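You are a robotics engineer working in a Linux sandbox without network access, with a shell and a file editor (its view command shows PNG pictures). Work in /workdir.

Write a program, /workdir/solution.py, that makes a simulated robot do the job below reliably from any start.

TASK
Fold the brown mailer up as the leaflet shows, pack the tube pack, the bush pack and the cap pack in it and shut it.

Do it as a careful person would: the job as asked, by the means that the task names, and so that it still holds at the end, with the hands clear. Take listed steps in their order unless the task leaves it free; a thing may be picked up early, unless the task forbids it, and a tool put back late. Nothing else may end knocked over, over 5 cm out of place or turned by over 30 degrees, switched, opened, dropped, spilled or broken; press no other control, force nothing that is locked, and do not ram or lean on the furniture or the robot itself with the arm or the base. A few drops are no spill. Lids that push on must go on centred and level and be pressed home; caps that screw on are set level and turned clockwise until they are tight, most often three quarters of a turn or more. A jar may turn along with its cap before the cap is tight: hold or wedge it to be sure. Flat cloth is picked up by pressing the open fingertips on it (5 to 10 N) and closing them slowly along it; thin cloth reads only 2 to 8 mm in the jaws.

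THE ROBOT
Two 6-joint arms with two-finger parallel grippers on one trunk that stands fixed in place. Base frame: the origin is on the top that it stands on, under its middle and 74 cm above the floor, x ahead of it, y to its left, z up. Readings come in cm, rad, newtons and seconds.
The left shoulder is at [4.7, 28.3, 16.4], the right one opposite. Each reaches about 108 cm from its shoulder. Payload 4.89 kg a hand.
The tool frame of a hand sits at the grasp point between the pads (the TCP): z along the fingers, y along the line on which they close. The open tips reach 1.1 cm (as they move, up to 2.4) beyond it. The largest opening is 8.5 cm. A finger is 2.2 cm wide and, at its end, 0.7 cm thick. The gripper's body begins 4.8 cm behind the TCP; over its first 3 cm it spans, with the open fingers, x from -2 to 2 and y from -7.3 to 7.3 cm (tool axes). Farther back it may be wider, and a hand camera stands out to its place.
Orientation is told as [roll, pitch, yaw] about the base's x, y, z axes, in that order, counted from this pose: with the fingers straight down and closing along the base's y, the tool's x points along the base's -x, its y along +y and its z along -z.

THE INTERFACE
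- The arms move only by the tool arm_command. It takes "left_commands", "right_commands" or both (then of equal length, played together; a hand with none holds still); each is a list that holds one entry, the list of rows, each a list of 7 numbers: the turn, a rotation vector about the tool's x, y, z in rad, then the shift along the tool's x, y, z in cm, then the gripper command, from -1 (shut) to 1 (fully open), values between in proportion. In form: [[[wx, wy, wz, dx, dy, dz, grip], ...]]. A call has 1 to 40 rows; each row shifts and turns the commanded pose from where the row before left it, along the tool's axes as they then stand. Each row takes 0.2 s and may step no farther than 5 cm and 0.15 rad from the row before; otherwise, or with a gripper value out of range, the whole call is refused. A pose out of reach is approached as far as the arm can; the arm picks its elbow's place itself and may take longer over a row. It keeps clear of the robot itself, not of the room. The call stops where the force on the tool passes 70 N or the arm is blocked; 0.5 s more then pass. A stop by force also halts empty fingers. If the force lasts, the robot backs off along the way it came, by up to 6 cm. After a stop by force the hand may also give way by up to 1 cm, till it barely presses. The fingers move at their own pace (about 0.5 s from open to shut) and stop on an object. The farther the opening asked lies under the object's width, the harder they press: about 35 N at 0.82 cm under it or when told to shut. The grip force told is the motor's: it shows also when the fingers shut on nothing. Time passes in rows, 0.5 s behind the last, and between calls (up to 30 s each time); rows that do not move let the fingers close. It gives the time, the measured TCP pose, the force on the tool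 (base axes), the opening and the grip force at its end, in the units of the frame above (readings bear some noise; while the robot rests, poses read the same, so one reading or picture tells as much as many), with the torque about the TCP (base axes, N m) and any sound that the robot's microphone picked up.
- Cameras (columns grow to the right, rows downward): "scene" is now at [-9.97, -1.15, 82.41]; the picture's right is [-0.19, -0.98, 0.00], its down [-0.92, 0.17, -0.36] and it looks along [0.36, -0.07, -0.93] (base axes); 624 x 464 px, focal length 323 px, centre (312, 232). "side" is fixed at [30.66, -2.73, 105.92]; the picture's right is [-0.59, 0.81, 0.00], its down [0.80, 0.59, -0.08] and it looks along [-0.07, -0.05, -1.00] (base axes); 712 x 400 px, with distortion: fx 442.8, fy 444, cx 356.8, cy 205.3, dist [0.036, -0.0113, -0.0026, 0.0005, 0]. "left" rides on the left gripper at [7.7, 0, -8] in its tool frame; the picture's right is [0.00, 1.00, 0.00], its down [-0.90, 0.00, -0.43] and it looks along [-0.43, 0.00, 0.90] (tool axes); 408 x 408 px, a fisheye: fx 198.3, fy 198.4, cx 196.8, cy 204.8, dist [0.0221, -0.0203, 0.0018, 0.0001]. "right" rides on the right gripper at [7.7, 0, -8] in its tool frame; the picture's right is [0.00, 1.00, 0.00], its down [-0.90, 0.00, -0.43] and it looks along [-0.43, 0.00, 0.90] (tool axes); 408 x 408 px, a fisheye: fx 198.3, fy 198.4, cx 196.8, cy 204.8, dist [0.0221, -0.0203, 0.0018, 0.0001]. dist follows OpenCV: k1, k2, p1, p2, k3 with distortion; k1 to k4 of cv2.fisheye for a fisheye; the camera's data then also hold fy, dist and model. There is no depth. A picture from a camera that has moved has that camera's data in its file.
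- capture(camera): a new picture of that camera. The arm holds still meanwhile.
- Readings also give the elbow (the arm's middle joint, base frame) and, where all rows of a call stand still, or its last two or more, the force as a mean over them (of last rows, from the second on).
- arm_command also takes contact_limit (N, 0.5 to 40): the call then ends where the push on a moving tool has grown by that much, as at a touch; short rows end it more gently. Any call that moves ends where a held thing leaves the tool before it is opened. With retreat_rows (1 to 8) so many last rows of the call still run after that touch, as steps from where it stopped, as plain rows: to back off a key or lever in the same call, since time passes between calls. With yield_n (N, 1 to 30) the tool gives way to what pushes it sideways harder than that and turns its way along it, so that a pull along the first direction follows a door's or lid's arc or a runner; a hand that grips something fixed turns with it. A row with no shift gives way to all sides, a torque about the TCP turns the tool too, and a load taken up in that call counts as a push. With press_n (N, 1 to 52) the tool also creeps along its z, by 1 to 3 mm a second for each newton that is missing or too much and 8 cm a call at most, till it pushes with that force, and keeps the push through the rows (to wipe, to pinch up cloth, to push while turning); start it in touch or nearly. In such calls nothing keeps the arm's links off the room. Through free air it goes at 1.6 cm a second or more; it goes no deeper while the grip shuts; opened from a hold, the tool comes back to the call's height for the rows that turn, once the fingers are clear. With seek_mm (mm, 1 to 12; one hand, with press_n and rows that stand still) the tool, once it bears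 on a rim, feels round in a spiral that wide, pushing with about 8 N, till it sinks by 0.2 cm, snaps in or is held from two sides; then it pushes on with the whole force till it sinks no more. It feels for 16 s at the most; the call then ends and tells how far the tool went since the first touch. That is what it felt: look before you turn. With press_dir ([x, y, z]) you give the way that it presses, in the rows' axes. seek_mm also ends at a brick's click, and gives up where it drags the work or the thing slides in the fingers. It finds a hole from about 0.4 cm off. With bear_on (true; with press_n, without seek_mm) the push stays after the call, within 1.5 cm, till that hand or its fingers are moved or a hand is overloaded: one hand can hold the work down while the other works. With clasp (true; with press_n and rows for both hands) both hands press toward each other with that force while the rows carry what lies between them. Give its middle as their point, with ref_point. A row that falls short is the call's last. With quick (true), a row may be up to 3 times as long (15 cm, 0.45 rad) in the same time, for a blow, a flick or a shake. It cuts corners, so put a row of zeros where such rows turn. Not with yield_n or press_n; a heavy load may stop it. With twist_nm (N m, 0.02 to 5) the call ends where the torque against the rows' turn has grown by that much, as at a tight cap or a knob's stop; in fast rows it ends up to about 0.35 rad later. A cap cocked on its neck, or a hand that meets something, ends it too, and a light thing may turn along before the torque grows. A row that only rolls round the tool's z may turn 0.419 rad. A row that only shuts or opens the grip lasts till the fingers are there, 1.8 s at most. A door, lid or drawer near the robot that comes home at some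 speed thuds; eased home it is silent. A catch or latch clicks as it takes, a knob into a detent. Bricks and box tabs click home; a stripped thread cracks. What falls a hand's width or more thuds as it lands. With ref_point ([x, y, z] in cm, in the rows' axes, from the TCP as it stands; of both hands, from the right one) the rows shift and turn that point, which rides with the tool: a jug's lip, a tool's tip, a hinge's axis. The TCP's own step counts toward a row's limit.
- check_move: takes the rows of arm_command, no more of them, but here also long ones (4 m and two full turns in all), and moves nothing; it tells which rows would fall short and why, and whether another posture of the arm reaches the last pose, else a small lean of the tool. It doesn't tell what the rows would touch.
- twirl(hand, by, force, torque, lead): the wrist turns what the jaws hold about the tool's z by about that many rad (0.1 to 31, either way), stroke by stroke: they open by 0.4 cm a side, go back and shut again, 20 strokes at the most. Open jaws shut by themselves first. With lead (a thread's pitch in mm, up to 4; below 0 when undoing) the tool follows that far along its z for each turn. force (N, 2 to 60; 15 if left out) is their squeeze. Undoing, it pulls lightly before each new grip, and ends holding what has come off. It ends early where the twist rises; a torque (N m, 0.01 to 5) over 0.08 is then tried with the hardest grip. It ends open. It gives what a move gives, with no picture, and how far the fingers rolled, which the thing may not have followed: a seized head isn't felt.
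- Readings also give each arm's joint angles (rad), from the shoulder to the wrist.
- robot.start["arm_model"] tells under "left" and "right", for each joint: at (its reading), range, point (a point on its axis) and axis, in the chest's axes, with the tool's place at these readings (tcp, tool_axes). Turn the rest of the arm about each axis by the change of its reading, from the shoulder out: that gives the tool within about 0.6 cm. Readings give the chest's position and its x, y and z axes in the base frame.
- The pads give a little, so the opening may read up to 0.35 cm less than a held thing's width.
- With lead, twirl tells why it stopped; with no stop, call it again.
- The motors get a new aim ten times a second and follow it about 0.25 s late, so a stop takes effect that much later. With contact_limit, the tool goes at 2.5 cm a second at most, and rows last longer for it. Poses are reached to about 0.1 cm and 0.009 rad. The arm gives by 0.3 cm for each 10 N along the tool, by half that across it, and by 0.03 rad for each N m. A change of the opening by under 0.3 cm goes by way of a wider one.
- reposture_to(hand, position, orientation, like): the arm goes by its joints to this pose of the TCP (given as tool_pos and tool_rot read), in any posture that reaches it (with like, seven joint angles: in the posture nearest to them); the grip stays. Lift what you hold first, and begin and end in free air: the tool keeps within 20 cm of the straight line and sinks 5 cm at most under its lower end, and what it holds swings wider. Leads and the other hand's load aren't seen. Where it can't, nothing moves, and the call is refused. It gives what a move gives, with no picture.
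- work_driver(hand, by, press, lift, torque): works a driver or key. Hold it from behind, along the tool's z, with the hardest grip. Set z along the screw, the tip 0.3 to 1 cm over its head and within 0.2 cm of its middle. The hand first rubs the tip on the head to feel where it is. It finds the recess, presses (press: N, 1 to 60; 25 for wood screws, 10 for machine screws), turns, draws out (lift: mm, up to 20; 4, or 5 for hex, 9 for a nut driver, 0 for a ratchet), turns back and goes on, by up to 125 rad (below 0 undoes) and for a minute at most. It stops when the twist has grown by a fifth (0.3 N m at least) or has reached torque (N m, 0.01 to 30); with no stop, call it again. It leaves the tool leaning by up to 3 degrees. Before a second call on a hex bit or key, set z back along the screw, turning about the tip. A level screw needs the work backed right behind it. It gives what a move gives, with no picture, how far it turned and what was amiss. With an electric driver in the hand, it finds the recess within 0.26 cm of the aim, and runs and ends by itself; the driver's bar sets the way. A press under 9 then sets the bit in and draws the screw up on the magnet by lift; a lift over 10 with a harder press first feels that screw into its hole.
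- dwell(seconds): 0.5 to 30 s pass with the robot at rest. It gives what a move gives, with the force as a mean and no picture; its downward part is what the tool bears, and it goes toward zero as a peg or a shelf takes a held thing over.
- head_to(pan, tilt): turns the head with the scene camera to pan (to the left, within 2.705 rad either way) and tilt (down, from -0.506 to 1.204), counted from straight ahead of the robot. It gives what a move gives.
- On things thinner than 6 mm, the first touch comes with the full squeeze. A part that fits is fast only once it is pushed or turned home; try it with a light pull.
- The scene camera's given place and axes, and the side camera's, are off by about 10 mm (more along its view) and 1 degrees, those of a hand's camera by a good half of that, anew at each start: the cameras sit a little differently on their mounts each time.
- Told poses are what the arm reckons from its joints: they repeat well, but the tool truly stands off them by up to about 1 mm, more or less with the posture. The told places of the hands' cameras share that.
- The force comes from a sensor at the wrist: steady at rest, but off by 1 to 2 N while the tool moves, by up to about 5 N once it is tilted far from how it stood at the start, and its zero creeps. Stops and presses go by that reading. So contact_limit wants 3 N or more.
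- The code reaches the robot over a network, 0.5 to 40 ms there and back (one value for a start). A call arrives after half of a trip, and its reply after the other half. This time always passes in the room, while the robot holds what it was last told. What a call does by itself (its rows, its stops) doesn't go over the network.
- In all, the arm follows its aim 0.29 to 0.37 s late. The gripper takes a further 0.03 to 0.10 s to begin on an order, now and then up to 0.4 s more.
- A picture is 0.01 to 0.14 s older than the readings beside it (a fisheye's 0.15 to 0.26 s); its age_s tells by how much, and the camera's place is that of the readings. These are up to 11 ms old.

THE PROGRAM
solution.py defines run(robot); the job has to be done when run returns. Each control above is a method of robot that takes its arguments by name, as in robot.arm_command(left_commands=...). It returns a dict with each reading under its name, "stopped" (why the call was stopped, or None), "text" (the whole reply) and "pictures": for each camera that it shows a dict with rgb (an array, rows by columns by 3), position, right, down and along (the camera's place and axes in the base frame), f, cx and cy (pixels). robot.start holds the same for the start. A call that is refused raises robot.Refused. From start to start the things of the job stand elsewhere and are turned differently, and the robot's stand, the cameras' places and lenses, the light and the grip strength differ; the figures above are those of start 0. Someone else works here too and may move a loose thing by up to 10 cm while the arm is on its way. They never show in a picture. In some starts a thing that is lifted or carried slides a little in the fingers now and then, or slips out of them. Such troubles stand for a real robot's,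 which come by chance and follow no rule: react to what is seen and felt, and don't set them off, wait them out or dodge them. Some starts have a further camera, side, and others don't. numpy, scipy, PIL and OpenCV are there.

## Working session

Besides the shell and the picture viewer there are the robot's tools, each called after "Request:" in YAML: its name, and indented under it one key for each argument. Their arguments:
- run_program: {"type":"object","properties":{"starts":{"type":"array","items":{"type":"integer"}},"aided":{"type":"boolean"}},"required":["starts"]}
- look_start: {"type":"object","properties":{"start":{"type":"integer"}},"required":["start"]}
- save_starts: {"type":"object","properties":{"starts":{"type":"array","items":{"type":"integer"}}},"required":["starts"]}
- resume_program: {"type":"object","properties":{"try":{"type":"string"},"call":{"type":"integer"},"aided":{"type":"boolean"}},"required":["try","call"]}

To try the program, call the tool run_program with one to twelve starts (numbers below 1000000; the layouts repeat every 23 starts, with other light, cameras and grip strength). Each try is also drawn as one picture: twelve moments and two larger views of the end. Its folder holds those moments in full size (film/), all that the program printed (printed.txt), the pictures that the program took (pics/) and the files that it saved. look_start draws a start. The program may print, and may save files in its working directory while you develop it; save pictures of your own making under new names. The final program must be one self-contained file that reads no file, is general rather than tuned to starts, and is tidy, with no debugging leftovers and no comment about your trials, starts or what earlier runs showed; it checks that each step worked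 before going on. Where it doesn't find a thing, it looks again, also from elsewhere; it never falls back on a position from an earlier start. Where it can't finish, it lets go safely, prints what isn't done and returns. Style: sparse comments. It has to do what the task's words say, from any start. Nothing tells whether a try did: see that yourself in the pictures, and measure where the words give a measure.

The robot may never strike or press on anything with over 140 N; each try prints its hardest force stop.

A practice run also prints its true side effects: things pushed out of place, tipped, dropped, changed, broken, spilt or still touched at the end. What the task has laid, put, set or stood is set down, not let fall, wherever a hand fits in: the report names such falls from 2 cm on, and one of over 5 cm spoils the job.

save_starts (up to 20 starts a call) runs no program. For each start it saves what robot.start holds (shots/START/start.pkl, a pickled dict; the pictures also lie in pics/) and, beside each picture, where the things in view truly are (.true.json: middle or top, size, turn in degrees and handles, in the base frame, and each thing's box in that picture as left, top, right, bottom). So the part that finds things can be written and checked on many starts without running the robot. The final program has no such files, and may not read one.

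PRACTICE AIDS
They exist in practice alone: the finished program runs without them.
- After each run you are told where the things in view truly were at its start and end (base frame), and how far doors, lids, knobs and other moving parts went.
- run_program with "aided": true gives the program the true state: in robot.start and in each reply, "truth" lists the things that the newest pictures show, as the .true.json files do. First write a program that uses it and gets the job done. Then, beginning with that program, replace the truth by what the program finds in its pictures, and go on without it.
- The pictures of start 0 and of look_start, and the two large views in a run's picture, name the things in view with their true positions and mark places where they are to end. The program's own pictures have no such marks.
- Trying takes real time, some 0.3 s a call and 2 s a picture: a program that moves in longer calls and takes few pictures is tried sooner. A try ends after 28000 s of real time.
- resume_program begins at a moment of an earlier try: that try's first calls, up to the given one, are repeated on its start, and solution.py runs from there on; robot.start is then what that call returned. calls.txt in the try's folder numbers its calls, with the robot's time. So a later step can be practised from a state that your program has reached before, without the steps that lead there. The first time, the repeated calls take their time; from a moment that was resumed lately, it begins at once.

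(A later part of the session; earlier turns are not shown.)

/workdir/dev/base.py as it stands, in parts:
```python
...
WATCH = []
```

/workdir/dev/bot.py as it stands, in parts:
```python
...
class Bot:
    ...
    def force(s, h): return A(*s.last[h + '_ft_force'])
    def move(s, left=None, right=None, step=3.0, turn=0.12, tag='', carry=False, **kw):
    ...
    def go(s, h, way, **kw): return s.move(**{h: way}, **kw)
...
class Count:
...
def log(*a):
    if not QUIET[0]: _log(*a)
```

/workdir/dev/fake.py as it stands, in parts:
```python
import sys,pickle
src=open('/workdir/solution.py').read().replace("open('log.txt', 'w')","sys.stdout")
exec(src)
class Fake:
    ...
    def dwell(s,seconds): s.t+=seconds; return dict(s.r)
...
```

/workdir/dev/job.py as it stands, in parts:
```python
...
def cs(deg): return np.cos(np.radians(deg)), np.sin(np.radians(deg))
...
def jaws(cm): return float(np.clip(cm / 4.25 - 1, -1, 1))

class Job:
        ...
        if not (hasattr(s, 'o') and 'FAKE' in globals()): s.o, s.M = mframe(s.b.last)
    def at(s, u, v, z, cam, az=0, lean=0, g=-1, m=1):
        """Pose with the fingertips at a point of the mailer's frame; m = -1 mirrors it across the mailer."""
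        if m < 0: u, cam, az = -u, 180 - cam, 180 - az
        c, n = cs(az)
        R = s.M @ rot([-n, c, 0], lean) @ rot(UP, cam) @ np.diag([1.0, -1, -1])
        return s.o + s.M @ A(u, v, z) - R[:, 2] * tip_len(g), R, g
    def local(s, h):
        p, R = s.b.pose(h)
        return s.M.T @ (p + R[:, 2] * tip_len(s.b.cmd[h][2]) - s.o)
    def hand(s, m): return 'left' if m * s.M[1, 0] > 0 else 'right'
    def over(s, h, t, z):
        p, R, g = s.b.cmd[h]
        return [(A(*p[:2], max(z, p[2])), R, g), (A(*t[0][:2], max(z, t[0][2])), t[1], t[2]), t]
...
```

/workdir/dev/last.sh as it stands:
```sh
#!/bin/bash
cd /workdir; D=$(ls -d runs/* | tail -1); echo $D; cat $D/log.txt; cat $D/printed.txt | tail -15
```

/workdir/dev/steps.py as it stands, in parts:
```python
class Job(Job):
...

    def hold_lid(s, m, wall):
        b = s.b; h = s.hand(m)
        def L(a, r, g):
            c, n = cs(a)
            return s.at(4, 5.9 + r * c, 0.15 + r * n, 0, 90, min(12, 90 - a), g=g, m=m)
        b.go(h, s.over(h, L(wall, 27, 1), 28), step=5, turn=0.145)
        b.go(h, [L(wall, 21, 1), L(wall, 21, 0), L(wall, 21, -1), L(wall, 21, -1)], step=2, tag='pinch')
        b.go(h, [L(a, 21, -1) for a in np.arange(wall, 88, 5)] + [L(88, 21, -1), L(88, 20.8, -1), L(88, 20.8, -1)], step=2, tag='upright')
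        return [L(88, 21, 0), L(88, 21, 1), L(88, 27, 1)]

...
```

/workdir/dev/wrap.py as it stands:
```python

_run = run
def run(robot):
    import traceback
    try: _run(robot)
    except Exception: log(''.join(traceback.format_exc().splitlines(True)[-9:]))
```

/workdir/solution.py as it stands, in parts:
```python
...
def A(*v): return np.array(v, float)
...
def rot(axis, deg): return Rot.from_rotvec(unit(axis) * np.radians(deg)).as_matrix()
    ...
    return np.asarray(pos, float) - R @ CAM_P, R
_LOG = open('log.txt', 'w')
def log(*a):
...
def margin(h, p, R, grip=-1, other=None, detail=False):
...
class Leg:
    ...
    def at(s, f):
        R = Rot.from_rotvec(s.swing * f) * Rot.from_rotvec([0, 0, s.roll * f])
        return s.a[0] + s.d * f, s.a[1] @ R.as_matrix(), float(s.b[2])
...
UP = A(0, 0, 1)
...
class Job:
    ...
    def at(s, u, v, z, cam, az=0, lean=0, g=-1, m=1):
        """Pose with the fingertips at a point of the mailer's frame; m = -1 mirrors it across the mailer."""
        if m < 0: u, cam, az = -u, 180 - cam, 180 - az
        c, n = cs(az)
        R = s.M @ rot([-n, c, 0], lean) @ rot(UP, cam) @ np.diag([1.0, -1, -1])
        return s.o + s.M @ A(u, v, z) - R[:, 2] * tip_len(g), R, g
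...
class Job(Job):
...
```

View /workdir/runs/035_start10/film.png

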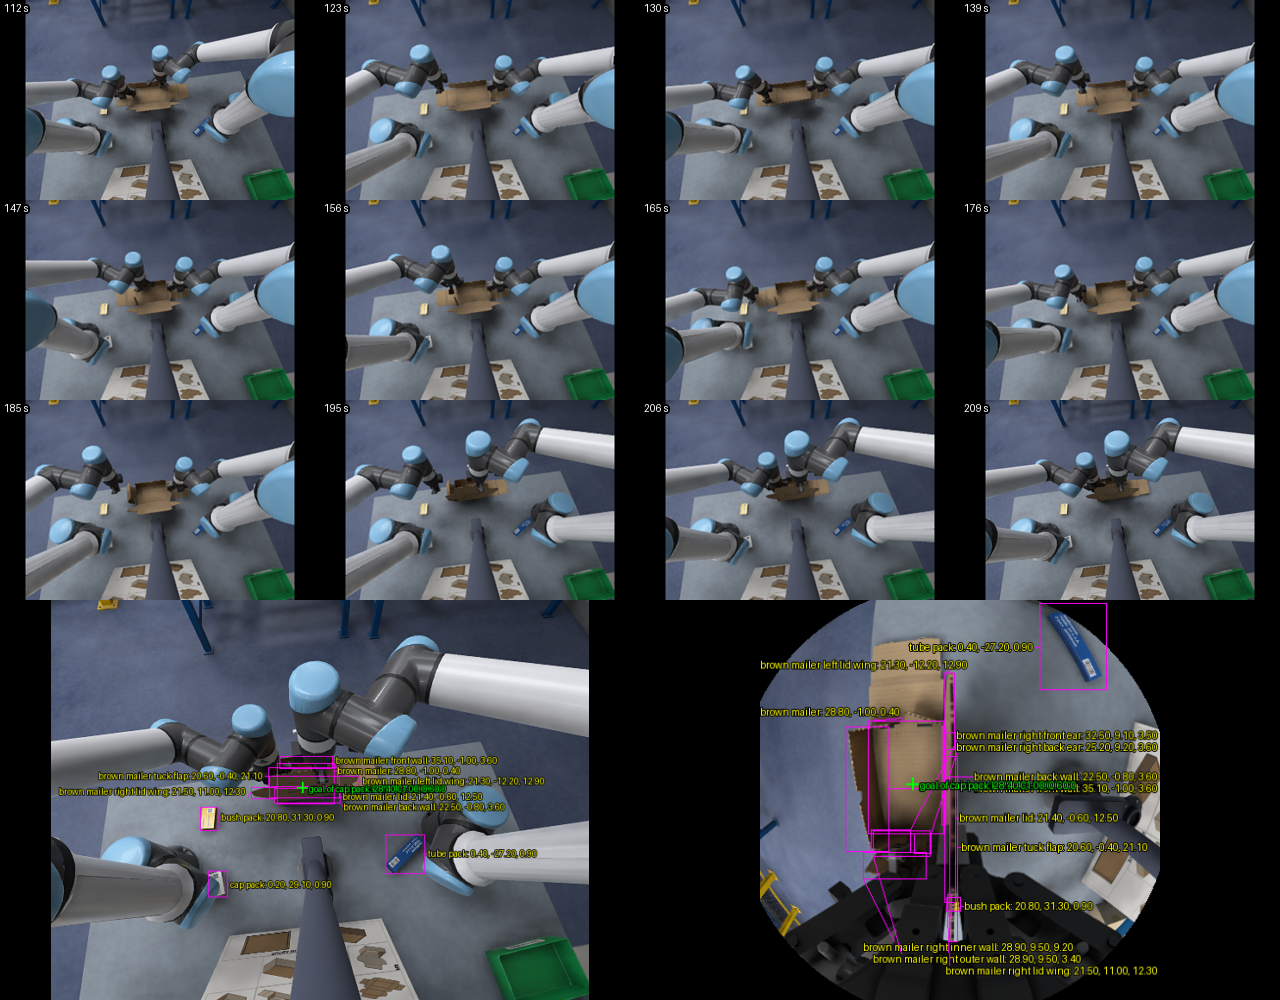

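```bash
cd /workdir; cat > /tmp/a.py <<'EOF'
import sys
src=open('/workdir/solution.py').read().replace("open('log.txt', 'w')","sys.stdout")
exec(src)
np.set_printoptions(precision=1,suppress=True,linewidth=200)
s=Job.__new__(Job)
for yaw,m in ((90,1),(-90,-1)):
  for x in (27,30):
    for y in (0,-3):
      s.o, s.M = A(x,y,0), rot(UP,yaw)
      print(yaw,x,y,[[round(margin('left',*s.at(u,-0.5,z,270,0,l,g=0.2,m=m)),1) for l in (25,32,40,48)] for u,z in ((16.5,10),(13,6.5),(8,7))])
EOF
python3 /tmp/a.py
```

```text
90 27 0 [[np.float64(-1.3), np.float64(-0.4), np.float64(2.0), np.float64(1.1)], [np.float64(2.0), np.float64(-0.5), np.float64(-0.9), np.float64(-2.1)], [np.float64(4.8), np.float64(3.5), np.float64(1.3), np.float64(-1.0)]]
90 27 -3 [[np.float64(1.5), np.float64(-1.0), np.float64(-0.2), np.float64(0.4)], [np.float64(4.1), np.float64(2.4), np.float64(-0.2), np.float64(-1.8)], [np.float64(5.8), np.float64(4.4), np.float64(2.8), np.float64(0.3)]]
90 30 0 [[np.float64(-1.4), np.float64(-0.6), np.float64(2.8), np.float64(2.9)], [np.float64(1.5), np.float64(-0.7), np.float64(-1.0), np.float64(0.4)], [np.float64(5.1), np.float64(3.5), np.float64(1.5), np.float64(-1.0)]]
90 30 -3 [[np.float64(1.1), np.float64(-1.2), np.float64(-0.5), np.float64(2.5)], [np.float64(3.8), np.float64(1.9), np.float64(-0.5), np.float64(-1.3)], [np.float64(6.9), np.float64(5.5), np.float64(4.0), np.float64(2.4)]]
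-90 27 0 [[np.float64(3.1), np.float64(0.6), np.float64(-2.2), np.float64(-4.6)], [np.float64(3.0), np.float64(0.9), np.float64(-1.3), np.float64(-2.8)], [np.float64(4.5), np.float64(3.1), np.float64(0.6), np.float64(-1.8)]]
-90 27 -3 [[np.float64(4.2), np.float64(3.1), np.float64(0.9), np.float64(-1.6)], [np.float64(3.7), np.float64(2.1), np.float64(-0.4), np.float64(-2.6)], [np.float64(5.5), np.float64(4.0), np.float64(2.1), np.float64(-0.5)]]
-90 30 0 [[np.float64(4.7), np.float64(3.5), np.float64(1.1), np.float64(-1.0)], [np.float64(4.0), np.float64(2.9), np.float64(1.1), np.float64(-0.4)], [np.float64(5.5), np.float64(4.2), np.float64(2.7), np.float64(0.5)]]
-90 30 -3 [[np.float64(5.1), np.float64(4.1), np.float64(3.1), np.float64(1.6)], [np.float64(4.8), np.float64(3.5), np.float64(1.8), np.float64(-0.2)], [np.float64(6.5), np.float64(5.1), np.float64(3.6), np.float64(1.8)]]
```

```bash
cd /workdir; cat > /tmp/a.py <<'EOF'
import sys
src=open('/workdir/solution.py').read().replace("open('log.txt', 'w')","sys.stdout")
exec(src)
s=Job.__new__(Job)
def P(u,z,l,pitch,cam,m):
    R=rot([0,1,0],l*m)@rot([1,0,0],pitch)@rot(UP,cam)@np.diag([1.,-1,-1]); R=s.M@R
    return s.o+s.M@A(u*m,-0.5,z)-R[:,2]*2,R,0.2
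def mm(t):
    d=margin('left',*t,detail=True)
    if not isinstance(d,dict): return 'none'
    k=min(d,key=d.get); return '%s%5.1f'%(k[0],d[k])
for yaw,m in ((90,1),(-90,-1)):
  s.o, s.M = A(29.5,0,0), rot(UP,yaw)
  for cam in (270,90):
    for pitch in (0,12,25):
      print(yaw,cam,pitch,' | '.join(' '.join(mm(P(u,z,l,pitch,cam,m)) for l in (20,30,40)) for u,z in ((16.5,10),(13,6.5),(8,7))))
EOF
python3 /tmp/a.py
```

```text
90 270 0 l  0.3 l -1.4 l  3.0 | l  3.0 l -0.0 l -1.0 | l  6.3 l  4.1 l  1.5
90 270 12 l -1.6 l  0.6 l  4.8 | l  0.7 l -2.0 l  1.8 | l  3.7 l  0.9 l -2.3
90 270 25 l -1.4 l  2.3 l  6.3 | l -1.5 l  0.3 l  4.3 | l  1.0 l -2.3 l  1.2
90 90 0 l  5.5 l  4.3 h  1.6 | l  5.1 l  3.4 w  1.5 | l  6.7 l  4.8 l  3.0
90 90 12 l  8.2 l  7.0 h  5.1 | l  7.7 l  6.3 l  5.2 | l  9.1 l  7.4 l  6.0
90 90 25 l 11.0 l 10.1 h  9.2 | l 10.6 l  9.5 l  8.7 | t 11.5 l 10.6 l  9.5
-90 270 0 l  5.2 h  3.7 h  0.5 | l  4.7 l  3.1 w  0.7 | l  6.4 l  4.4 w  2.4
-90 270 12 w  2.4 w -0.6 w -2.6 | w  1.9 w -1.8 w -5.3 | l  4.3 w  1.7 w -2.1
-90 270 25 w -2.6 w -6.2 w -7.4 | w -1.8 w -6.1 w-10.6 | l  2.7 w -1.0 w -4.8
-90 90 0 l  0.4 l -1.3 w  2.9 | l  3.2 l  0.1 l -0.9 | l  6.4 l  4.3 l  1.7
-90 90 12 w  2.4 l -0.9 w -2.6 | w  1.9 w -1.8 w -5.3 | l  4.3 w  1.7 w -2.1
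-90 90 25 w -2.6 w -6.2 w -7.4 | w -1.8 w -6.1 w-10.6 | l  2.7 w -1.0 w -4.8
```

```bash
cd /workdir/dev; python3 - <<'EOF'
s=open('job.py').read()
s=s.replace("g=-1, m=1):\n        \"\"\"Pose with","g=-1, m=1, pitch=0):\n        \"\"\"Pose with")
s=s.replace("rot([-n, c, 0], lean) @ rot(UP, cam)","rot([-n, c, 0], lean) @ rot([1, 0, 0], pitch) @ rot(UP, cam)")
open('job.py','w').write(s)
s=open('steps.py').read()
a=s.index('    def hold_lid')
s=s[:a]+'''    def hold_lid(s, m):
        b = s.b; h = s.hand(m)
        L = lambda v, z, gap=8.5: s.at(4.5, v - gap / 2, z, 0, g=jaws(gap), m=m)
        b.go(h, s.over(h, L(21.5, 23), 27) + [L(21.5, 17.5)], step=5, turn=0.145)
        b.go(h, [L(17, 17.5), L(13, 19.5), L(6.5, 20.5), L(6.5, 20.5, 6), L(6.5, 20.5, 3.5), L(6.5, 20.5, 1.5), L(6.35, 20.5, 0), L(6.35, 20.5, 0)], step=2, tag='upright')
        b.go(h, [L(6.35, 20.25, 0)] * 2, tag='press')
        return [L(6.35, 20.5, 0), L(8.3, 20.5, 4), L(8.3, 20.5, 4), L(8.3, 27, 4)]

    def roll(s, m):
        b = s.b; w = s.hand(m)
        cam, pitch = (90, 25) if s.M[1, 0] > 0 else (270, 0)
        def P(u, z, lean, gap, side=1):
            c, n = cs(lean); half = side * max(gap, 1) / 2
            return s.at(u - half * c, -0.5, z + half * n + 1.0 * cs(pitch)[1], cam, 0, lean, g=jaws(gap), m=m, pitch=pitch)
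        F = lambda *a: P(*a, side=-1)
        b.go(w, s.over(w, F(17.5, 13, 15, 7.5), 14) + [F(17.5, 9.3, 20, 7.5)], step=5, turn=0.145)
        b.go(w, [F(12.5, 9.3, 33, 7.5), F(11.3, 8.3, 35, 7.5), F(10.5, 7.5, 35, 7.5)], step=1.2, tag='push')
        b.go(w, [F(10.5, 7.5, 35, g) for g in (6.3, 5.1, 4.1)] + [P(12.1, 5.1, 35, 4.1), P(10.6, 5.1, 30, 4.6)], step=1, tag='up')
        b.go(w, [P(10.55, 4.9, 15, 4.2), P(10.55, 4.5, 0, 3.7)], step=1, turn=0.1, tag='down')
        b.go(w, [P(10.5, 3.8, 0, 2.9), P(10.5, 3.3, 0, 2.2)], step=0.4, tag='down')
        b.go(w, [P(10.5, 3, 0, 1.6), P(10.5, 3, 0, 1.2), P(10.5, 3, 0, 1.2)], step=0.3, tag='in')
        b.go(w, [P(10.5, 3, 0, 0)] * 3, tag='squeeze')
        b.go(w, [P(10.5, 2.3, 0, 0)] * 2, step=0.2, tag='push')
'''
open('steps.py','w').write(s)
EOF
cat > e3.py <<'EOF'
def run(robot):
    j = s = Job(Count(robot)); b = j.b; WATCH[:] = ['FW','BW','rO','rT','rI']
    if 'FAKE' in globals():
        s.o, s.M = A(27.2, -0.4, 0), rot(UP, 90); b.move(right=[s.at(-16.3,0,12,270,g=0.6)], left=[s.at(18,0,12,0)])
    m = 1; s.ground = 0
    off = s.hold_lid(-m); s.roll(m)
EOF
./mk.sh base.py kin.py bot.py job.py steps.py e3.py wrap.py; python3 fake.py 10 | cut -c1-220
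```

```text
start 10 time 28
```

Request:
resume_program:
  try: "035_start10"
  call: 64
  aided: true

```text
start 10: the program ran to its end; ended at 214 s after 12 calls; force stops 0; side effects: mailer flap is still touched; mailer right side is still touched; mailer right inner is still touched; picture: runs/036_start10/film.png
truly, at the start (base frame, cm): brown mailer middle [15.6, -1.0, 0.2], turned 70.0 degrees; tube pack middle [0.4, -27.2, 0.9], turned 123.0 degrees; brown mailer inside top [15.2, -0.9, 0.3], turned 70.0 degrees; bush pack middle [20.8, 31.3, 0.9], turned -6.0 degrees; cap pack middle [0.2, 29.1, 0.9], turned 9.0 degrees; brown mailer right front ear middle [28.4, 7.7, 0.2], turned to -0.0 degrees (shut 90.0, open 0.0); brown mailer front wall middle [24.2, -4.2, 0.2], turned to 0.0 degrees (shut 90.0, open 0.0); brown mailer right outer wall middle [20.3, 11.7, 0.2], turned to -0.0 degrees (shut 90.0, open 0.0); brown mailer right wall top middle [21.6, 15.1, 0.2], turned to 0.0 degrees (shut 90.0, open 0.0); brown mailer right inner wall middle [22.8, 18.4, 0.2], turned to 0.0 degrees (shut 90.0, open 0.0); brown mailer left front ear middle [19.7, -16.0, 0.2], turned to -0.0 degrees (shut 90.0, open 0.0); brown mailer right back ear middle [11.5, 14.0, 0.2], turned to 0.0 degrees (shut 90.0, open 0.0)
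truly, at the end (base frame, cm): brown mailer middle [27.5, -0.5, 0.2], turned 91.0 degrees; tube pack middle [0.4, -27.2, 0.9], turned 123.0 degrees; brown mailer inside top [27.1, -0.5, 0.3], turned 91.0 degrees; bush pack middle [20.8, 31.3, 0.9], turned -6.0 degrees; cap pack middle [0.2, 29.1, 0.9], turned 9.0 degrees; brown mailer right wall top middle [27.4, 9.5, 6.8], turned to 59.0 degrees (shut 90.0, open 0.0); brown mailer right inner wall middle [27.4, 9.2, 3.8], turned to 120.6 degrees (shut 90.0, open 0.0); brown mailer right outer wall middle [27.4, 9.8, 3.4], turned to 90.4 degrees (shut 90.0, open 0.0); brown mailer right front ear middle [30.9, 9.6, 3.5], turned to 89.9 degrees (shut 90.0, open 0.0); brown mailer tuck flap middle [20.8, -0.5, 21.0], turned to 2.4 degrees (shut 90.0, open 0.0); brown mailer right back ear middle [23.9, 9.5, 3.4], turned to 89.9 degrees (shut 90.0, open 0.0); brown mailer right lid wing middle [20.9, 11.1, 12.4], turned to 0.6 degrees (shut 90.0, open 0.0); brown mailer lid middle [21.0, -0.5, 12.4], turned to 0.9 degrees (shut 90.0, open 0.0); brown mailer front wall middle [33.6, -0.4, 3.4], turned to 85.8 degrees (shut 90.0, open 0.0); brown mailer left lid wing middle [21.1, -12.2, 12.4], turned to 0.2 degrees (shut 90.0, open 0.0); brown mailer back wall middle [21.4, -0.5, 3.4], turned to 86.7 degrees (shut 90.0, open 0.0)
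truly, parts that move: brown mailer right front ear turns from 90 (shut) to 0 (open) degrees: -0 at the start, -0 to 93 on the way, 89.9 at the end; brown mailer front wall turns from 90 (shut) to 0 (open) degrees: 0 at the start, 0 to 86.5 on the way, 85.8 at the end; brown mailer right outer wall turns from 90 (shut) to 0 (open) degrees: -0 at the start, -0 to 90.5 on the way, 90.4 at the end; brown mailer right wall top turns from 90 (shut) to 0 (open) degrees: 0 at the start, 0 to 59 on the way, 59 at the end; brown mailer right inner wall turns from 90 (shut) to 0 (open) degrees: 0 at the start, 0 to 145.6 on the way, 120.6 at the end; brown mailer left front ear turns from 90 (shut) to 0 (open) degrees: -0 at the start, -0 to 87.6 on the way, 87.3 at the end; brown mailer right back ear turns from 90 (shut) to 0 (open) degrees: 0 at the start, 0 to 90.3 on the way, 89.9 at the end; brown mailer left wall top turns from 90 (shut) to 0 (open) degrees: -0.4 at the start, -0.4 to -0 on the way, -0 at the end
```

```bash
cd /workdir/dev; ./last.sh | cut -c1-220
```

```text
runs/036_start10
#1  r e[ 0.04 -0.02  0.07] z18.67 op8.53 FL 0.5 -0.1 0.0 FR 1.1 -0.7 0.9  [27.2, -0.4, 0.2] y90.0 t0 BW=58 rFE=84 lBE=70 rBE=76 rO=42 rI=74 ?FW
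#2 upright r e[ 0.   -0.02  0.03] z22.93 op0.27 FL 0.6 -0.2 0.2 FR 0.7 -1.2 0.4  [27.5, -0.6, 0.3] y90.0 t1 BW=85 LID=2 TK=2 rFE=84 lBE=70 rBE=79 rO=37 rI=74 ?FW
#3 press r e[ 0.01 -0.02  0.11] z22.76 op0.27 FL 0.3 -0.4 0.0 FR 0.5 -0.6 1.1  [27.5, -0.6, 0.2] y90.0 t0 BW=85 LID=3 TK=2 rFE=84 lBE=70 rBE=79 rO=36 rI=74 ?FW
#4  l e[-0.01  0.06  0.05] z9.67 op7.55 FL 0.9 -1.0 1.4 FR 0.2 -1.2 0.6  [27.5, -0.6, 0.2] y90.0 t0 BW=85 LID=3 TK=2 rFE=84 lBE=70 rBE=79 rO=36 rI=74 ?FW
#5 push l e[-0.05  0.06  0.01] z6.81 op7.55 FL 0.8 0.1 1.9 FR 0.6 -1.1 0.6  [27.5, -0.6, 0.2] y90.0 t0 FW=86 BW=86 LID=2 TK=2 rFE=84 rBE=83 rO=49 rT=4 rI=106 ?
#6 up l e[0.01 0.03 0.04] z8.31 op4.59 FL 0.7 0.8 1.1 FR 0.4 -1.8 0.8  [27.5, -0.7, 0.2] y90.0 t0 FW=85 BW=86 LID=2 TK=2 rFE=89 rBE=89 rO=87 rT=2 rI=92 ?
#7 down l e[-0.    0.07  0.08] z6.96 op3.77 FL 0.7 -0.4 1.9 FR 0.9 -1.3 0.1  [27.5, -0.6, 0.2] y90.0 t0 FW=85 BW=86 LID=2 TK=2 rFE=89 rBE=89 rO=87 rT=6 rI=127 ?
   STOP stopped in row 4 (left hand): the held thing left the tool; the commanded pose is now the measured one
#9 down l e[ 0.01 -0.12  0.19] z6.02 op2.21 FL -0.3 -3.5 5.1 FR 0.0 1.7 -1.0  [27.5, -0.5, 0.2] y91.0 t0 FW=85 BW=86 TK=2 rFE=90 rBE=90 rO=90 rT=18 rI=137 ?
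#10 in l e[ 0.02 -0.16  0.21] z5.77 op1.43 FL -0.6 -3.6 4.8 FR 0.8 1.9 -1.0  [27.6, -0.4, 0.2] y91.0 t0 FW=86 BW=87 TK=3 rFE=90 rBE=90 rO=90 rT=43 rI=127 ?
#11 squeeze l e[-0.01 -0.07  0.08] z5.68 op0.92 FL 1.4 -3.3 0.5 FR 0.7 1.1 0.4  [27.5, -0.5, 0.2] y91.0 t0 FW=86 BW=87 TK=2 rFE=90 rBE=90 rO=90 rT=57 rI=123 ?
#12 push l e[-0.01 -0.07  0.75] z5.65 op0.92 SHORT r0 FL -5.5 -2.5 23.3 FR 1.2 2.7 -0.6  [27.5, -0.5, 0.2] y91.0 t0 FW=86 BW=87 TK=2 rFE=90 rBE=90 rO=90 rT=59 rI=121 ?
```

```bash
cd /workdir/dev; tail -4 ../runs/036_start10/calls.txt; cat > e3.py <<'EOF'
def run(robot):
    j = s = Job(Count(robot)); b = j.b; WATCH[:] = ['FW','BW','rO','rT','rI']
    if 'FAKE' in globals():
        s.o, s.M = A(27.2, -0.4, 0), rot(UP, 90); b.move(right=[s.at(-4.5,6.35,20.5,180)], left=[s.at(10,-0.5,3.4,90,pitch=25)])
    m = 1; w = 'left'
    u = s.local(w)[0]; log('u', u)
    P = lambda v, z, pitch, gap=1.25: s.at(u, v, z, 90, g=jaws(gap), m=m, pitch=pitch)
    b.go(w, [P(-0.5, 3.4, 25), P(-0.5, 3.4, 25), P(2.8, 2.8, 38), P(2.8, 2.8, 38)], step=1.5, tag='pitch')
    for z in (2.3, 1.9, 1.5, 1.1, 0.7):
        b.go(w, [P(2.8, z, 38)] * 2, step=0.2, tag='press %s' % z)
        if b.force(w)[2] > 30: break
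    b.go(w, [P(2.8, 3, 38), P(2.8, 3, 38, 3), P(2.8, 3, 38, 3)], tag='open')
    b.r.dwell(seconds=1)
    b.go(w, [P(2.8, 3, 38, 6), P(2.8, 3, 38, 6)], tag='open')
EOF
./mk.sh base.py kin.py bot.py job.py steps.py e3.py wrap.py; python3 fake.py 10 | cut -c1-220
```

```text
73 207.9 s arm_command
74 210.0 s arm_command
75 211.9 s arm_command
76 213.5 s arm_command
u 10.000000000000002
start 10 time 14
```

Request:
resume_program:
  try: "036_start10"
  call: 75
  aided: true

```text
start 10: the program ran to its end; ended at 224 s after 9 calls; force stops 0; side effects: mailer flap is still touched; mailer right inner is still touched; picture: runs/037_start10/film.png
truly, at the start (base frame, cm): brown mailer middle [15.6, -1.0, 0.2], turned 70.0 degrees; tube pack middle [0.4, -27.2, 0.9], turned 123.0 degrees; brown mailer inside top [15.2, -0.9, 0.3], turned 70.0 degrees; bush pack middle [20.8, 31.3, 0.9], turned -6.0 degrees; cap pack middle [0.2, 29.1, 0.9], turned 9.0 degrees; brown mailer right front ear middle [28.4, 7.7, 0.2], turned to -0.0 degrees (shut 90.0, open 0.0); brown mailer front wall middle [24.2, -4.2, 0.2], turned to 0.0 degrees (shut 90.0, open 0.0); brown mailer right outer wall middle [20.3, 11.7, 0.2], turned to -0.0 degrees (shut 90.0, open 0.0); brown mailer right wall top middle [21.6, 15.1, 0.2], turned to 0.0 degrees (shut 90.0, open 0.0); brown mailer right inner wall middle [22.8, 18.4, 0.2], turned to 0.0 degrees (shut 90.0, open 0.0); brown mailer left front ear middle [19.7, -16.0, 0.2], turned to -0.0 degrees (shut 90.0, open 0.0); brown mailer right back ear middle [11.5, 14.0, 0.2], turned to 0.0 degrees (shut 90.0, open 0.0)
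truly, at the end (base frame, cm): brown mailer middle [26.3, -0.5, 0.2], turned 90.0 degrees; tube pack middle [0.4, -27.2, 0.9], turned 123.0 degrees; brown mailer inside top [25.9, -0.5, 0.3], turned 90.0 degrees; bush pack middle [20.8, 31.3, 0.9], turned -6.0 degrees; cap pack middle [0.2, 29.1, 0.9], turned 9.0 degrees; brown mailer right outer wall middle [26.2, 9.9, 3.4], turned to 87.9 degrees (shut 90.0, open 0.0); brown mailer right inner wall middle [26.2, 7.9, 4.4], turned to 104.1 degrees (shut 90.0, open 0.0); brown mailer right back ear middle [22.9, 9.4, 3.3], turned to 89.4 degrees (shut 90.0, open 0.0); brown mailer right front ear middle [29.7, 9.5, 3.5], turned to 89.2 degrees (shut 90.0, open 0.0); brown mailer tuck flap middle [20.8, -0.6, 21.0], turned to -1.6 degrees (shut 90.0, open 0.0); brown mailer right lid wing middle [20.5, 11.0, 12.5], turned to 0.6 degrees (shut 90.0, open 0.0); brown mailer lid middle [20.6, -0.6, 12.4], turned to 1.7 degrees (shut 90.0, open 0.0); brown mailer back wall middle [20.4, -0.6, 3.4], turned to 90.1 degrees (shut 90.0, open 0.0); brown mailer front wall middle [32.4, -0.5, 3.4], turned to 85.8 degrees (shut 90.0, open 0.0); brown mailer left lid wing middle [20.7, -12.2, 12.5], turned to 0.2 degrees (shut 90.0, open 0.0); brown mailer left back ear middle [23.0, -11.5, 3.3], turned to 69.9 degrees (shut 90.0, open 0.0)
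truly, parts that move: brown mailer right front ear turns from 90 (shut) to 0 (open) degrees: -0 at the start, -0 to 90 on the way, 89.2 at the end; brown mailer front wall turns from 90 (shut) to 0 (open) degrees: 0 at the start, 0 to 86.9 on the way, 85.8 at the end; brown mailer right outer wall turns from 90 (shut) to 0 (open) degrees: -0 at the start, -0 to 90.5 on the way, 87.9 at the end; brown mailer right wall top turns from 90 (shut) to 0 (open) degrees: 0 at the start, 0 to 0 on the way, 0 at the end; brown mailer right inner wall turns from 90 (shut) to 0 (open) degrees: 0 at the start, 0 to 136.9 on the way, 104.1 at the end; brown mailer left front ear turns from 90 (shut) to 0 (open) degrees: -0 at the start, -0 to 87.3 on the way, 87 at the end; brown mailer right back ear turns from 90 (shut) to 0 (open) degrees: 0 at the start, 0 to 90 on the way, 89.4 at the end; brown mailer left back ear turns from 90 (shut) to 0 (open) degrees: 69.9 at the start, 69.9 to 69.9 on the way, 69.9 at the end
```

```bash
cd /workdir/dev; ./last.sh | cut -c1-250
```

```text
runs/037_start10
u 10.03746719134525
#1 pitch l e[0.09 0.05 0.08] z4.74 op1.33 FL 2.9 -3.6 0.9 FR -1.1 2.0 1.0  [26.0, -0.3, 0.2] y92.0 t0 FW=86 BW=87 LID=7 TK=-4 lFE=87 rFE=90 rBE=90 rO=90 rI=124 ?rT
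#2 press 2.3 l e[0.04 0.01 0.1 ] z4.26 op1.33 FL 2.1 -3.7 2.0 FR -0.5 2.4 0.8  [26.1, -0.3, 0.2] y91.0 t0 FW=86 BW=87 LID=7 TK=-4 lFE=87 rFE=90 rBE=90 rO=90 rI=123 ?rT
#3 press 1.9 l e[ 0.06 -0.    0.21] z3.97 op1.33 FL 0.5 -5.4 7.2 FR -1.0 4.0 0.6  [26.1, -0.4, 0.2] y91.0 t0 FW=86 BW=87 LID=6 TK=-3 lFE=87 rFE=90 rBE=90 rO=90 rI=122 ?rT
#4 press 1.5 l e[ 0.09 -0.03  0.39] z3.75 op1.33 FL -1.5 -4.3 15.1 FR -0.4 4.5 -0.9  [26.1, -0.4, 0.2] y91.0 t0 FW=86 BW=90 LID=3 TK=-2 lFE=87 rFE=90 rBE=90 rO=90 rI=107 ?rT
#5 press 1.1 l e[ 0.13 -0.01  0.73] z3.69 op1.29 SHORT r2 FL -2.2 -4.8 24.4 FR -0.6 3.7 0.1  [26.1, -0.4, 0.2] y91.0 t0 FW=86 BW=90 LID=3 TK=-2 lFE=87 rFE=90 rBE=90 rO=90 rI=107 ?rT
#6 press 0.7 l e[ 0.21 -0.03  1.04] z3.60 op1.29 SHORT r3 FL -5.1 -4.2 37.4 FR -0.5 3.6 0.9  [26.1, -0.4, 0.2] y91.0 t0 FW=86 BW=90 LID=3 TK=-2 lFE=87 rFE=90 rBE=90 rO=90 rI=106 ?rT
#7 open l e[ 0.01  0.02 -0.04] z4.72 op2.99 FL 0.9 -1.7 -0.6 FR 0.3 -0.4 0.5  [26.2, -0.5, 0.2] y91.0 t0 FW=86 BW=90 LID=2 TK=-2 lFE=87 rFE=90 rBE=90 rO=90 rI=114 ?rT
#9 open l e[0.01 0.04 0.03] z4.43 op5.98 FL 1.1 -1.3 -0.2 FR -0.1 -0.2 0.9  [26.3, -0.5, 0.2] y90.0 t0 FW=86 BW=90 LID=2 TK=-2 rFE=89 lBE=70 rBE=89 rO=88 rI=104 ?rT
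```

```bash
cd /workdir/dev; ls; cat base.py; cat bot.py; cat mk.sh; cat wrap.py
```

```text
base.py
bot.py
e1.py
e2.py
e3.py
fake.py
job.py
kin.py
last.sh
mk.sh
off.py
steps.py
t_reach.py
t_tab.py
vis.py
wrap.py
import numpy as np, cv2, pickle, time, re
from scipy.spatial.transform import Rotation as Rot, Slerp

R0 = np.diag([-1.0, 1.0, -1.0])
def A(*v): return np.array(v, float)
def unit(v):
    v = np.asarray(v, float); return v / np.linalg.norm(v)
def rot(axis, deg): return Rot.from_rotvec(unit(axis) * np.radians(deg)).as_matrix()
def from_rpy(r): return Rot.from_euler('xyz', r).as_matrix() @ R0
def to_rpy(R): return Rot.from_matrix(R @ R0).as_euler('xyz')
def frame(z, y):
    z = unit(z); y = np.asarray(y, float); y = unit(y - z * (y @ z))
    return np.column_stack([np.cross(y, z), y, z])

CAM_P = A(7.7, 0, -8); CAM_A = unit([-0.43, 0, 0.903])
def cam_pose(pos, along, right):
    C = frame(along, right)
    T = frame(CAM_A, [0, 1, 0])
    R = C @ T.T
    return np.asarray(pos, float) - R @ CAM_P, R
_LOG = open('log.txt', 'w')
def log(*a):
    print(*a, file=_LOG, flush=True)
def truth(r): return {t['name'].replace('brown mailer ', ''): t for t in r.get('truth', [])}
def mframe(r):
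    m = truth(r)['brown mailer']; M = rot([0,0,1], m['yaw']); o = A(m['centre'][0], m['centre'][1], 0)
    return o, M
SH = {'front wall':'FW','back wall':'BW','lid':'LID','tuck flap':'TK','left front ear':'lFE','right front ear':'rFE','left back ear':'lBE','right back ear':'rBE','left outer wall':'lO','left wall top':'lT','left inner wall':'lI','right outer wall':'rO','right wall top':'rT','right inner wall':'rI','left lid wing':'lW','right lid wing':'rW'}
def state(r):
    t = truth(r); m = t.get('brown mailer', {})
    return '%s y%s t%s ' % (m.get('centre'), m.get('yaw'), m.get('tilt')) + ' '.join('%s=%.0f' % (SH[k], t[k]['now']) for k in SH if k in t and abs(t[k]['now']) > 1.4) + ' ?' + ','.join(SH[k] for k in SH if k not in t and SH[k] in WATCH)
WATCH = []

def margin(h, p, R, grip=-1, other=None, detail=False):
    P = posture(h, p, R)
    if P is None: return -50.0
    q, c = P; c = c + hand_caps(p, R, grip)
    m = dict(lim=20 * np.minimum(q - LIMITS[:, 0], LIMITS[:, 1] - q).min() - 0.6, sing=20 * (min(q[4], np.pi - q[4]) - 0.3),
             wrist=gaps(c[5:8], c[:3]).min() - 4.3, hand=gaps(c[8:], c[:3]).min() - 3.7, fore=gaps(c[8:], c[4:5]).min() - 3,
             post=gaps(c, POST).min() - 1, table=min(min(a[2], b[2]) - r for a, b, r in c[4:11]) - 0.5)
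    if other is not None:
        o = posture('left' if h == 'right' else 'right', *other[:2])
        m['other'] = gaps(c, o[1] + hand_caps(*other)).min() if o else -50
    return {k: round(float(v), 1) for k, v in m.items()} if detail else min(m.values())

class Leg:
    """Straight piece of a tool path; it rolls the way round that keeps the last joint in its range."""
    def __init__(s, h, a, b):
        s.a, s.b, s.d = a, b, np.asarray(b[0], float) - a[0]
        Q = a[1].T @ b[1]; n = np.cross([0, 0, 1], Q[:, 2])
        s.swing = n / (np.linalg.norm(n) + 1e-12) * np.arccos(np.clip(Q[2, 2], -1, 1))
        Q = Rot.from_rotvec(-s.swing).as_matrix() @ Q
        s.roll = np.arctan2(Q[1, 0], Q[0, 0])
        if abs(s.roll) > 0.3:
            q = [posture(h, *s.at(f)[:2]) for f in np.linspace(0, 1, 7)]
            if all(q) and np.abs(np.diff([x[0][5] for x in q])).max() > 3: s.roll -= np.copysign(2 * np.pi, s.roll)
    def at(s, f):
        R = Rot.from_rotvec(s.swing * f) * Rot.from_rotvec([0, 0, s.roll * f])
        return s.a[0] + s.d * f, s.a[1] @ R.as_matrix(), float(s.b[2])
    def rows(s, step, turn):
        return max(1, int(np.ceil(max(np.linalg.norm(s.d) / step, np.hypot(np.linalg.norm(s.swing), s.roll) / turn) - 1e-6)))

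class Bot:
    def __init__(s, robot):
        s.r = robot; s.last = robot.start
        s.cmd = {h: (s.pose(h)[0] - s.force(h) / 33 * (np.linalg.norm(s.force(h)) > 4), s.pose(h)[1], float(np.clip(robot.start[h + '_opening'] / 4.25 - 1, -1, 1))) for h in SIDE}
    def pose(s, h):
        return A(*s.last[h + '_tool_pos']), from_rpy(s.last[h + '_tool_rot'])
    def force(s, h): return A(*s.last[h + '_ft_force'])
    def move(s, left=None, right=None, step=3.0, turn=0.12, tag='', carry=False, **kw):
        ways = {h: w for h, w in (('left', left), ('right', right)) if w}
        n = max(map(len, ways.values()))
        path = {h: [s.cmd[h]] for h in ways}
        for i in range(n):
            seg = {}
            for h, w in ways.items():
                t = w[min(i, len(w) - 1)]
                seg[h] = Leg(h, path[h][-1], (*t, path[h][-1][2])[:3])
            k = max(l.rows(step, turn) for l in seg.values())
            for h, l in seg.items(): path[h] += [l.at(j / k) for j in range(1, k + 1)]
        for h, P in path.items():
            o = 'left' if h == 'right' else 'right'
            ms = [margin(h, *x, other=path[o][i] if o in path else s.cmd[o]) for i, x in enumerate(P)]
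            i = int(np.argmin(ms))
            if ms[i] < 0.5: log('   margin', tag, h, i, len(P), margin(h, *P[i], other=path[o][i] if o in path else s.cmd[o], detail=True))
        while len(next(iter(path.values()))) > 1:
            part = {h: P[:41] for h, P in path.items()}
            rows = {h + '_commands': [[[*map(float, Rot.from_matrix(a[1].T @ b[1]).as_rotvec()), *map(float, a[1].T @ (b[0] - a[0])), b[2]] for a, b in zip(P, P[1:])]] for h, P in part.items()}
            s.last = s.r.arm_command(**rows, **kw)
            why = s.last['stopped']
            if not why:
                for h in path: s.cmd[h] = part[h][-1]; path[h] = path[h][40:]
                continue
            log('   STOP', why)
            k = re.search(r'row (\d+)', why); k = int(k[1]) if k else len(next(iter(part.values()))) - 1
            for h in path:
                p, R = s.pose(h); s.cmd[h] = (p, R, part[h][k][2])
            if 'passed its limit' in why: raise RuntimeError(why)
            if 'held thing' not in why or carry: break
            path = {h: [s.cmd[h], ((s.cmd[h][0] + P[k][0]) / 2, Slerp([0, 1], Rot.from_matrix([s.cmd[h][1], P[k][1]]))(0.5).as_matrix(), P[k][2])] + P[k:] for h, P in path.items()}
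        msg = tag
        for h in ways:
            p, R = s.pose(h); e = p - s.cmd[h][0]
            msg += ' %s e%s z%.2f op%.2f' % (h[0], np.round(e, 2), p[2], s.last[h + '_opening'])
            er = np.degrees(Rot.from_matrix(R.T @ s.cmd[h][1]).magnitude())
            if er > 1.5 or np.linalg.norm(e) > 0.7: msg += ' SHORT r%.0f' % er
        snd = [l for l in s.last['text'].split('\n') if not l.startswith(('left', 'right', 'chest', 'head', 'clock', 'stopped'))]
        log('#%d' % s.calls(), msg, 'FL', *s.last['left_ft_force'], 'FR', *s.last['right_ft_force'], (s.last['stopped'] or '')[:50], state(s.last), *snd)
        if any(np.linalg.norm(s.pose(h)[0] - s.cmd[h][0]) > 1.5 for h in ways) and not kw.get('press_n'): raise RuntimeError('short')
        for h in ways:
            if np.linalg.norm(s.force(h)) < 2.5 and (np.linalg.norm(s.pose(h)[0] - s.cmd[h][0]) > 0.22 or Rot.from_matrix(s.pose(h)[1].T @ s.cmd[h][1]).magnitude() > 0.02):
                s.cmd[h] = (*s.pose(h), s.cmd[h][2]); log('   resync', h)
        return s.last
    def calls(s): return getattr(s.r, 'n', 0)
    def go(s, h, way, **kw): return s.move(**{h: way}, **kw)
    def cap(s, c): return s.r.capture(camera=c)['pictures'][c]
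class Count:
    def __init__(s, r): s._r = r; s.n = 0; s.start = r.start; s.Refused = r.Refused
    def __getattr__(s, k):
        def f(**kw):
            s.n += 1; return getattr(s._r, k)(**kw)
        return f
def tip(p, R, g=-1, d=2.4): return (np.asarray(p, float) - R[:, 2] * d, R, g)
def lean(az, deg):
    a = np.radians(az); t = np.radians(deg)
    return -A(np.cos(a) * np.sin(t), np.sin(a) * np.sin(t), np.cos(t))
def home(b):
    b.move(**{h: [(A(*b.cmd[h][0][:2], 40), R0), (A(38, s * 28, 30), R0)] for h, s in SIDE.items()}, step=5)
QUIET = [False]
_log = log
def log(*a):
    if not QUIET[0]: _log(*a)
#!/bin/bash
cd /workdir/dev; cat "$@" > ../solution.py

_run = run
def run(robot):
    import traceback
    try: _run(robot)
    except Exception: log(''.join(traceback.format_exc().splitlines(True)[-9:]))
```

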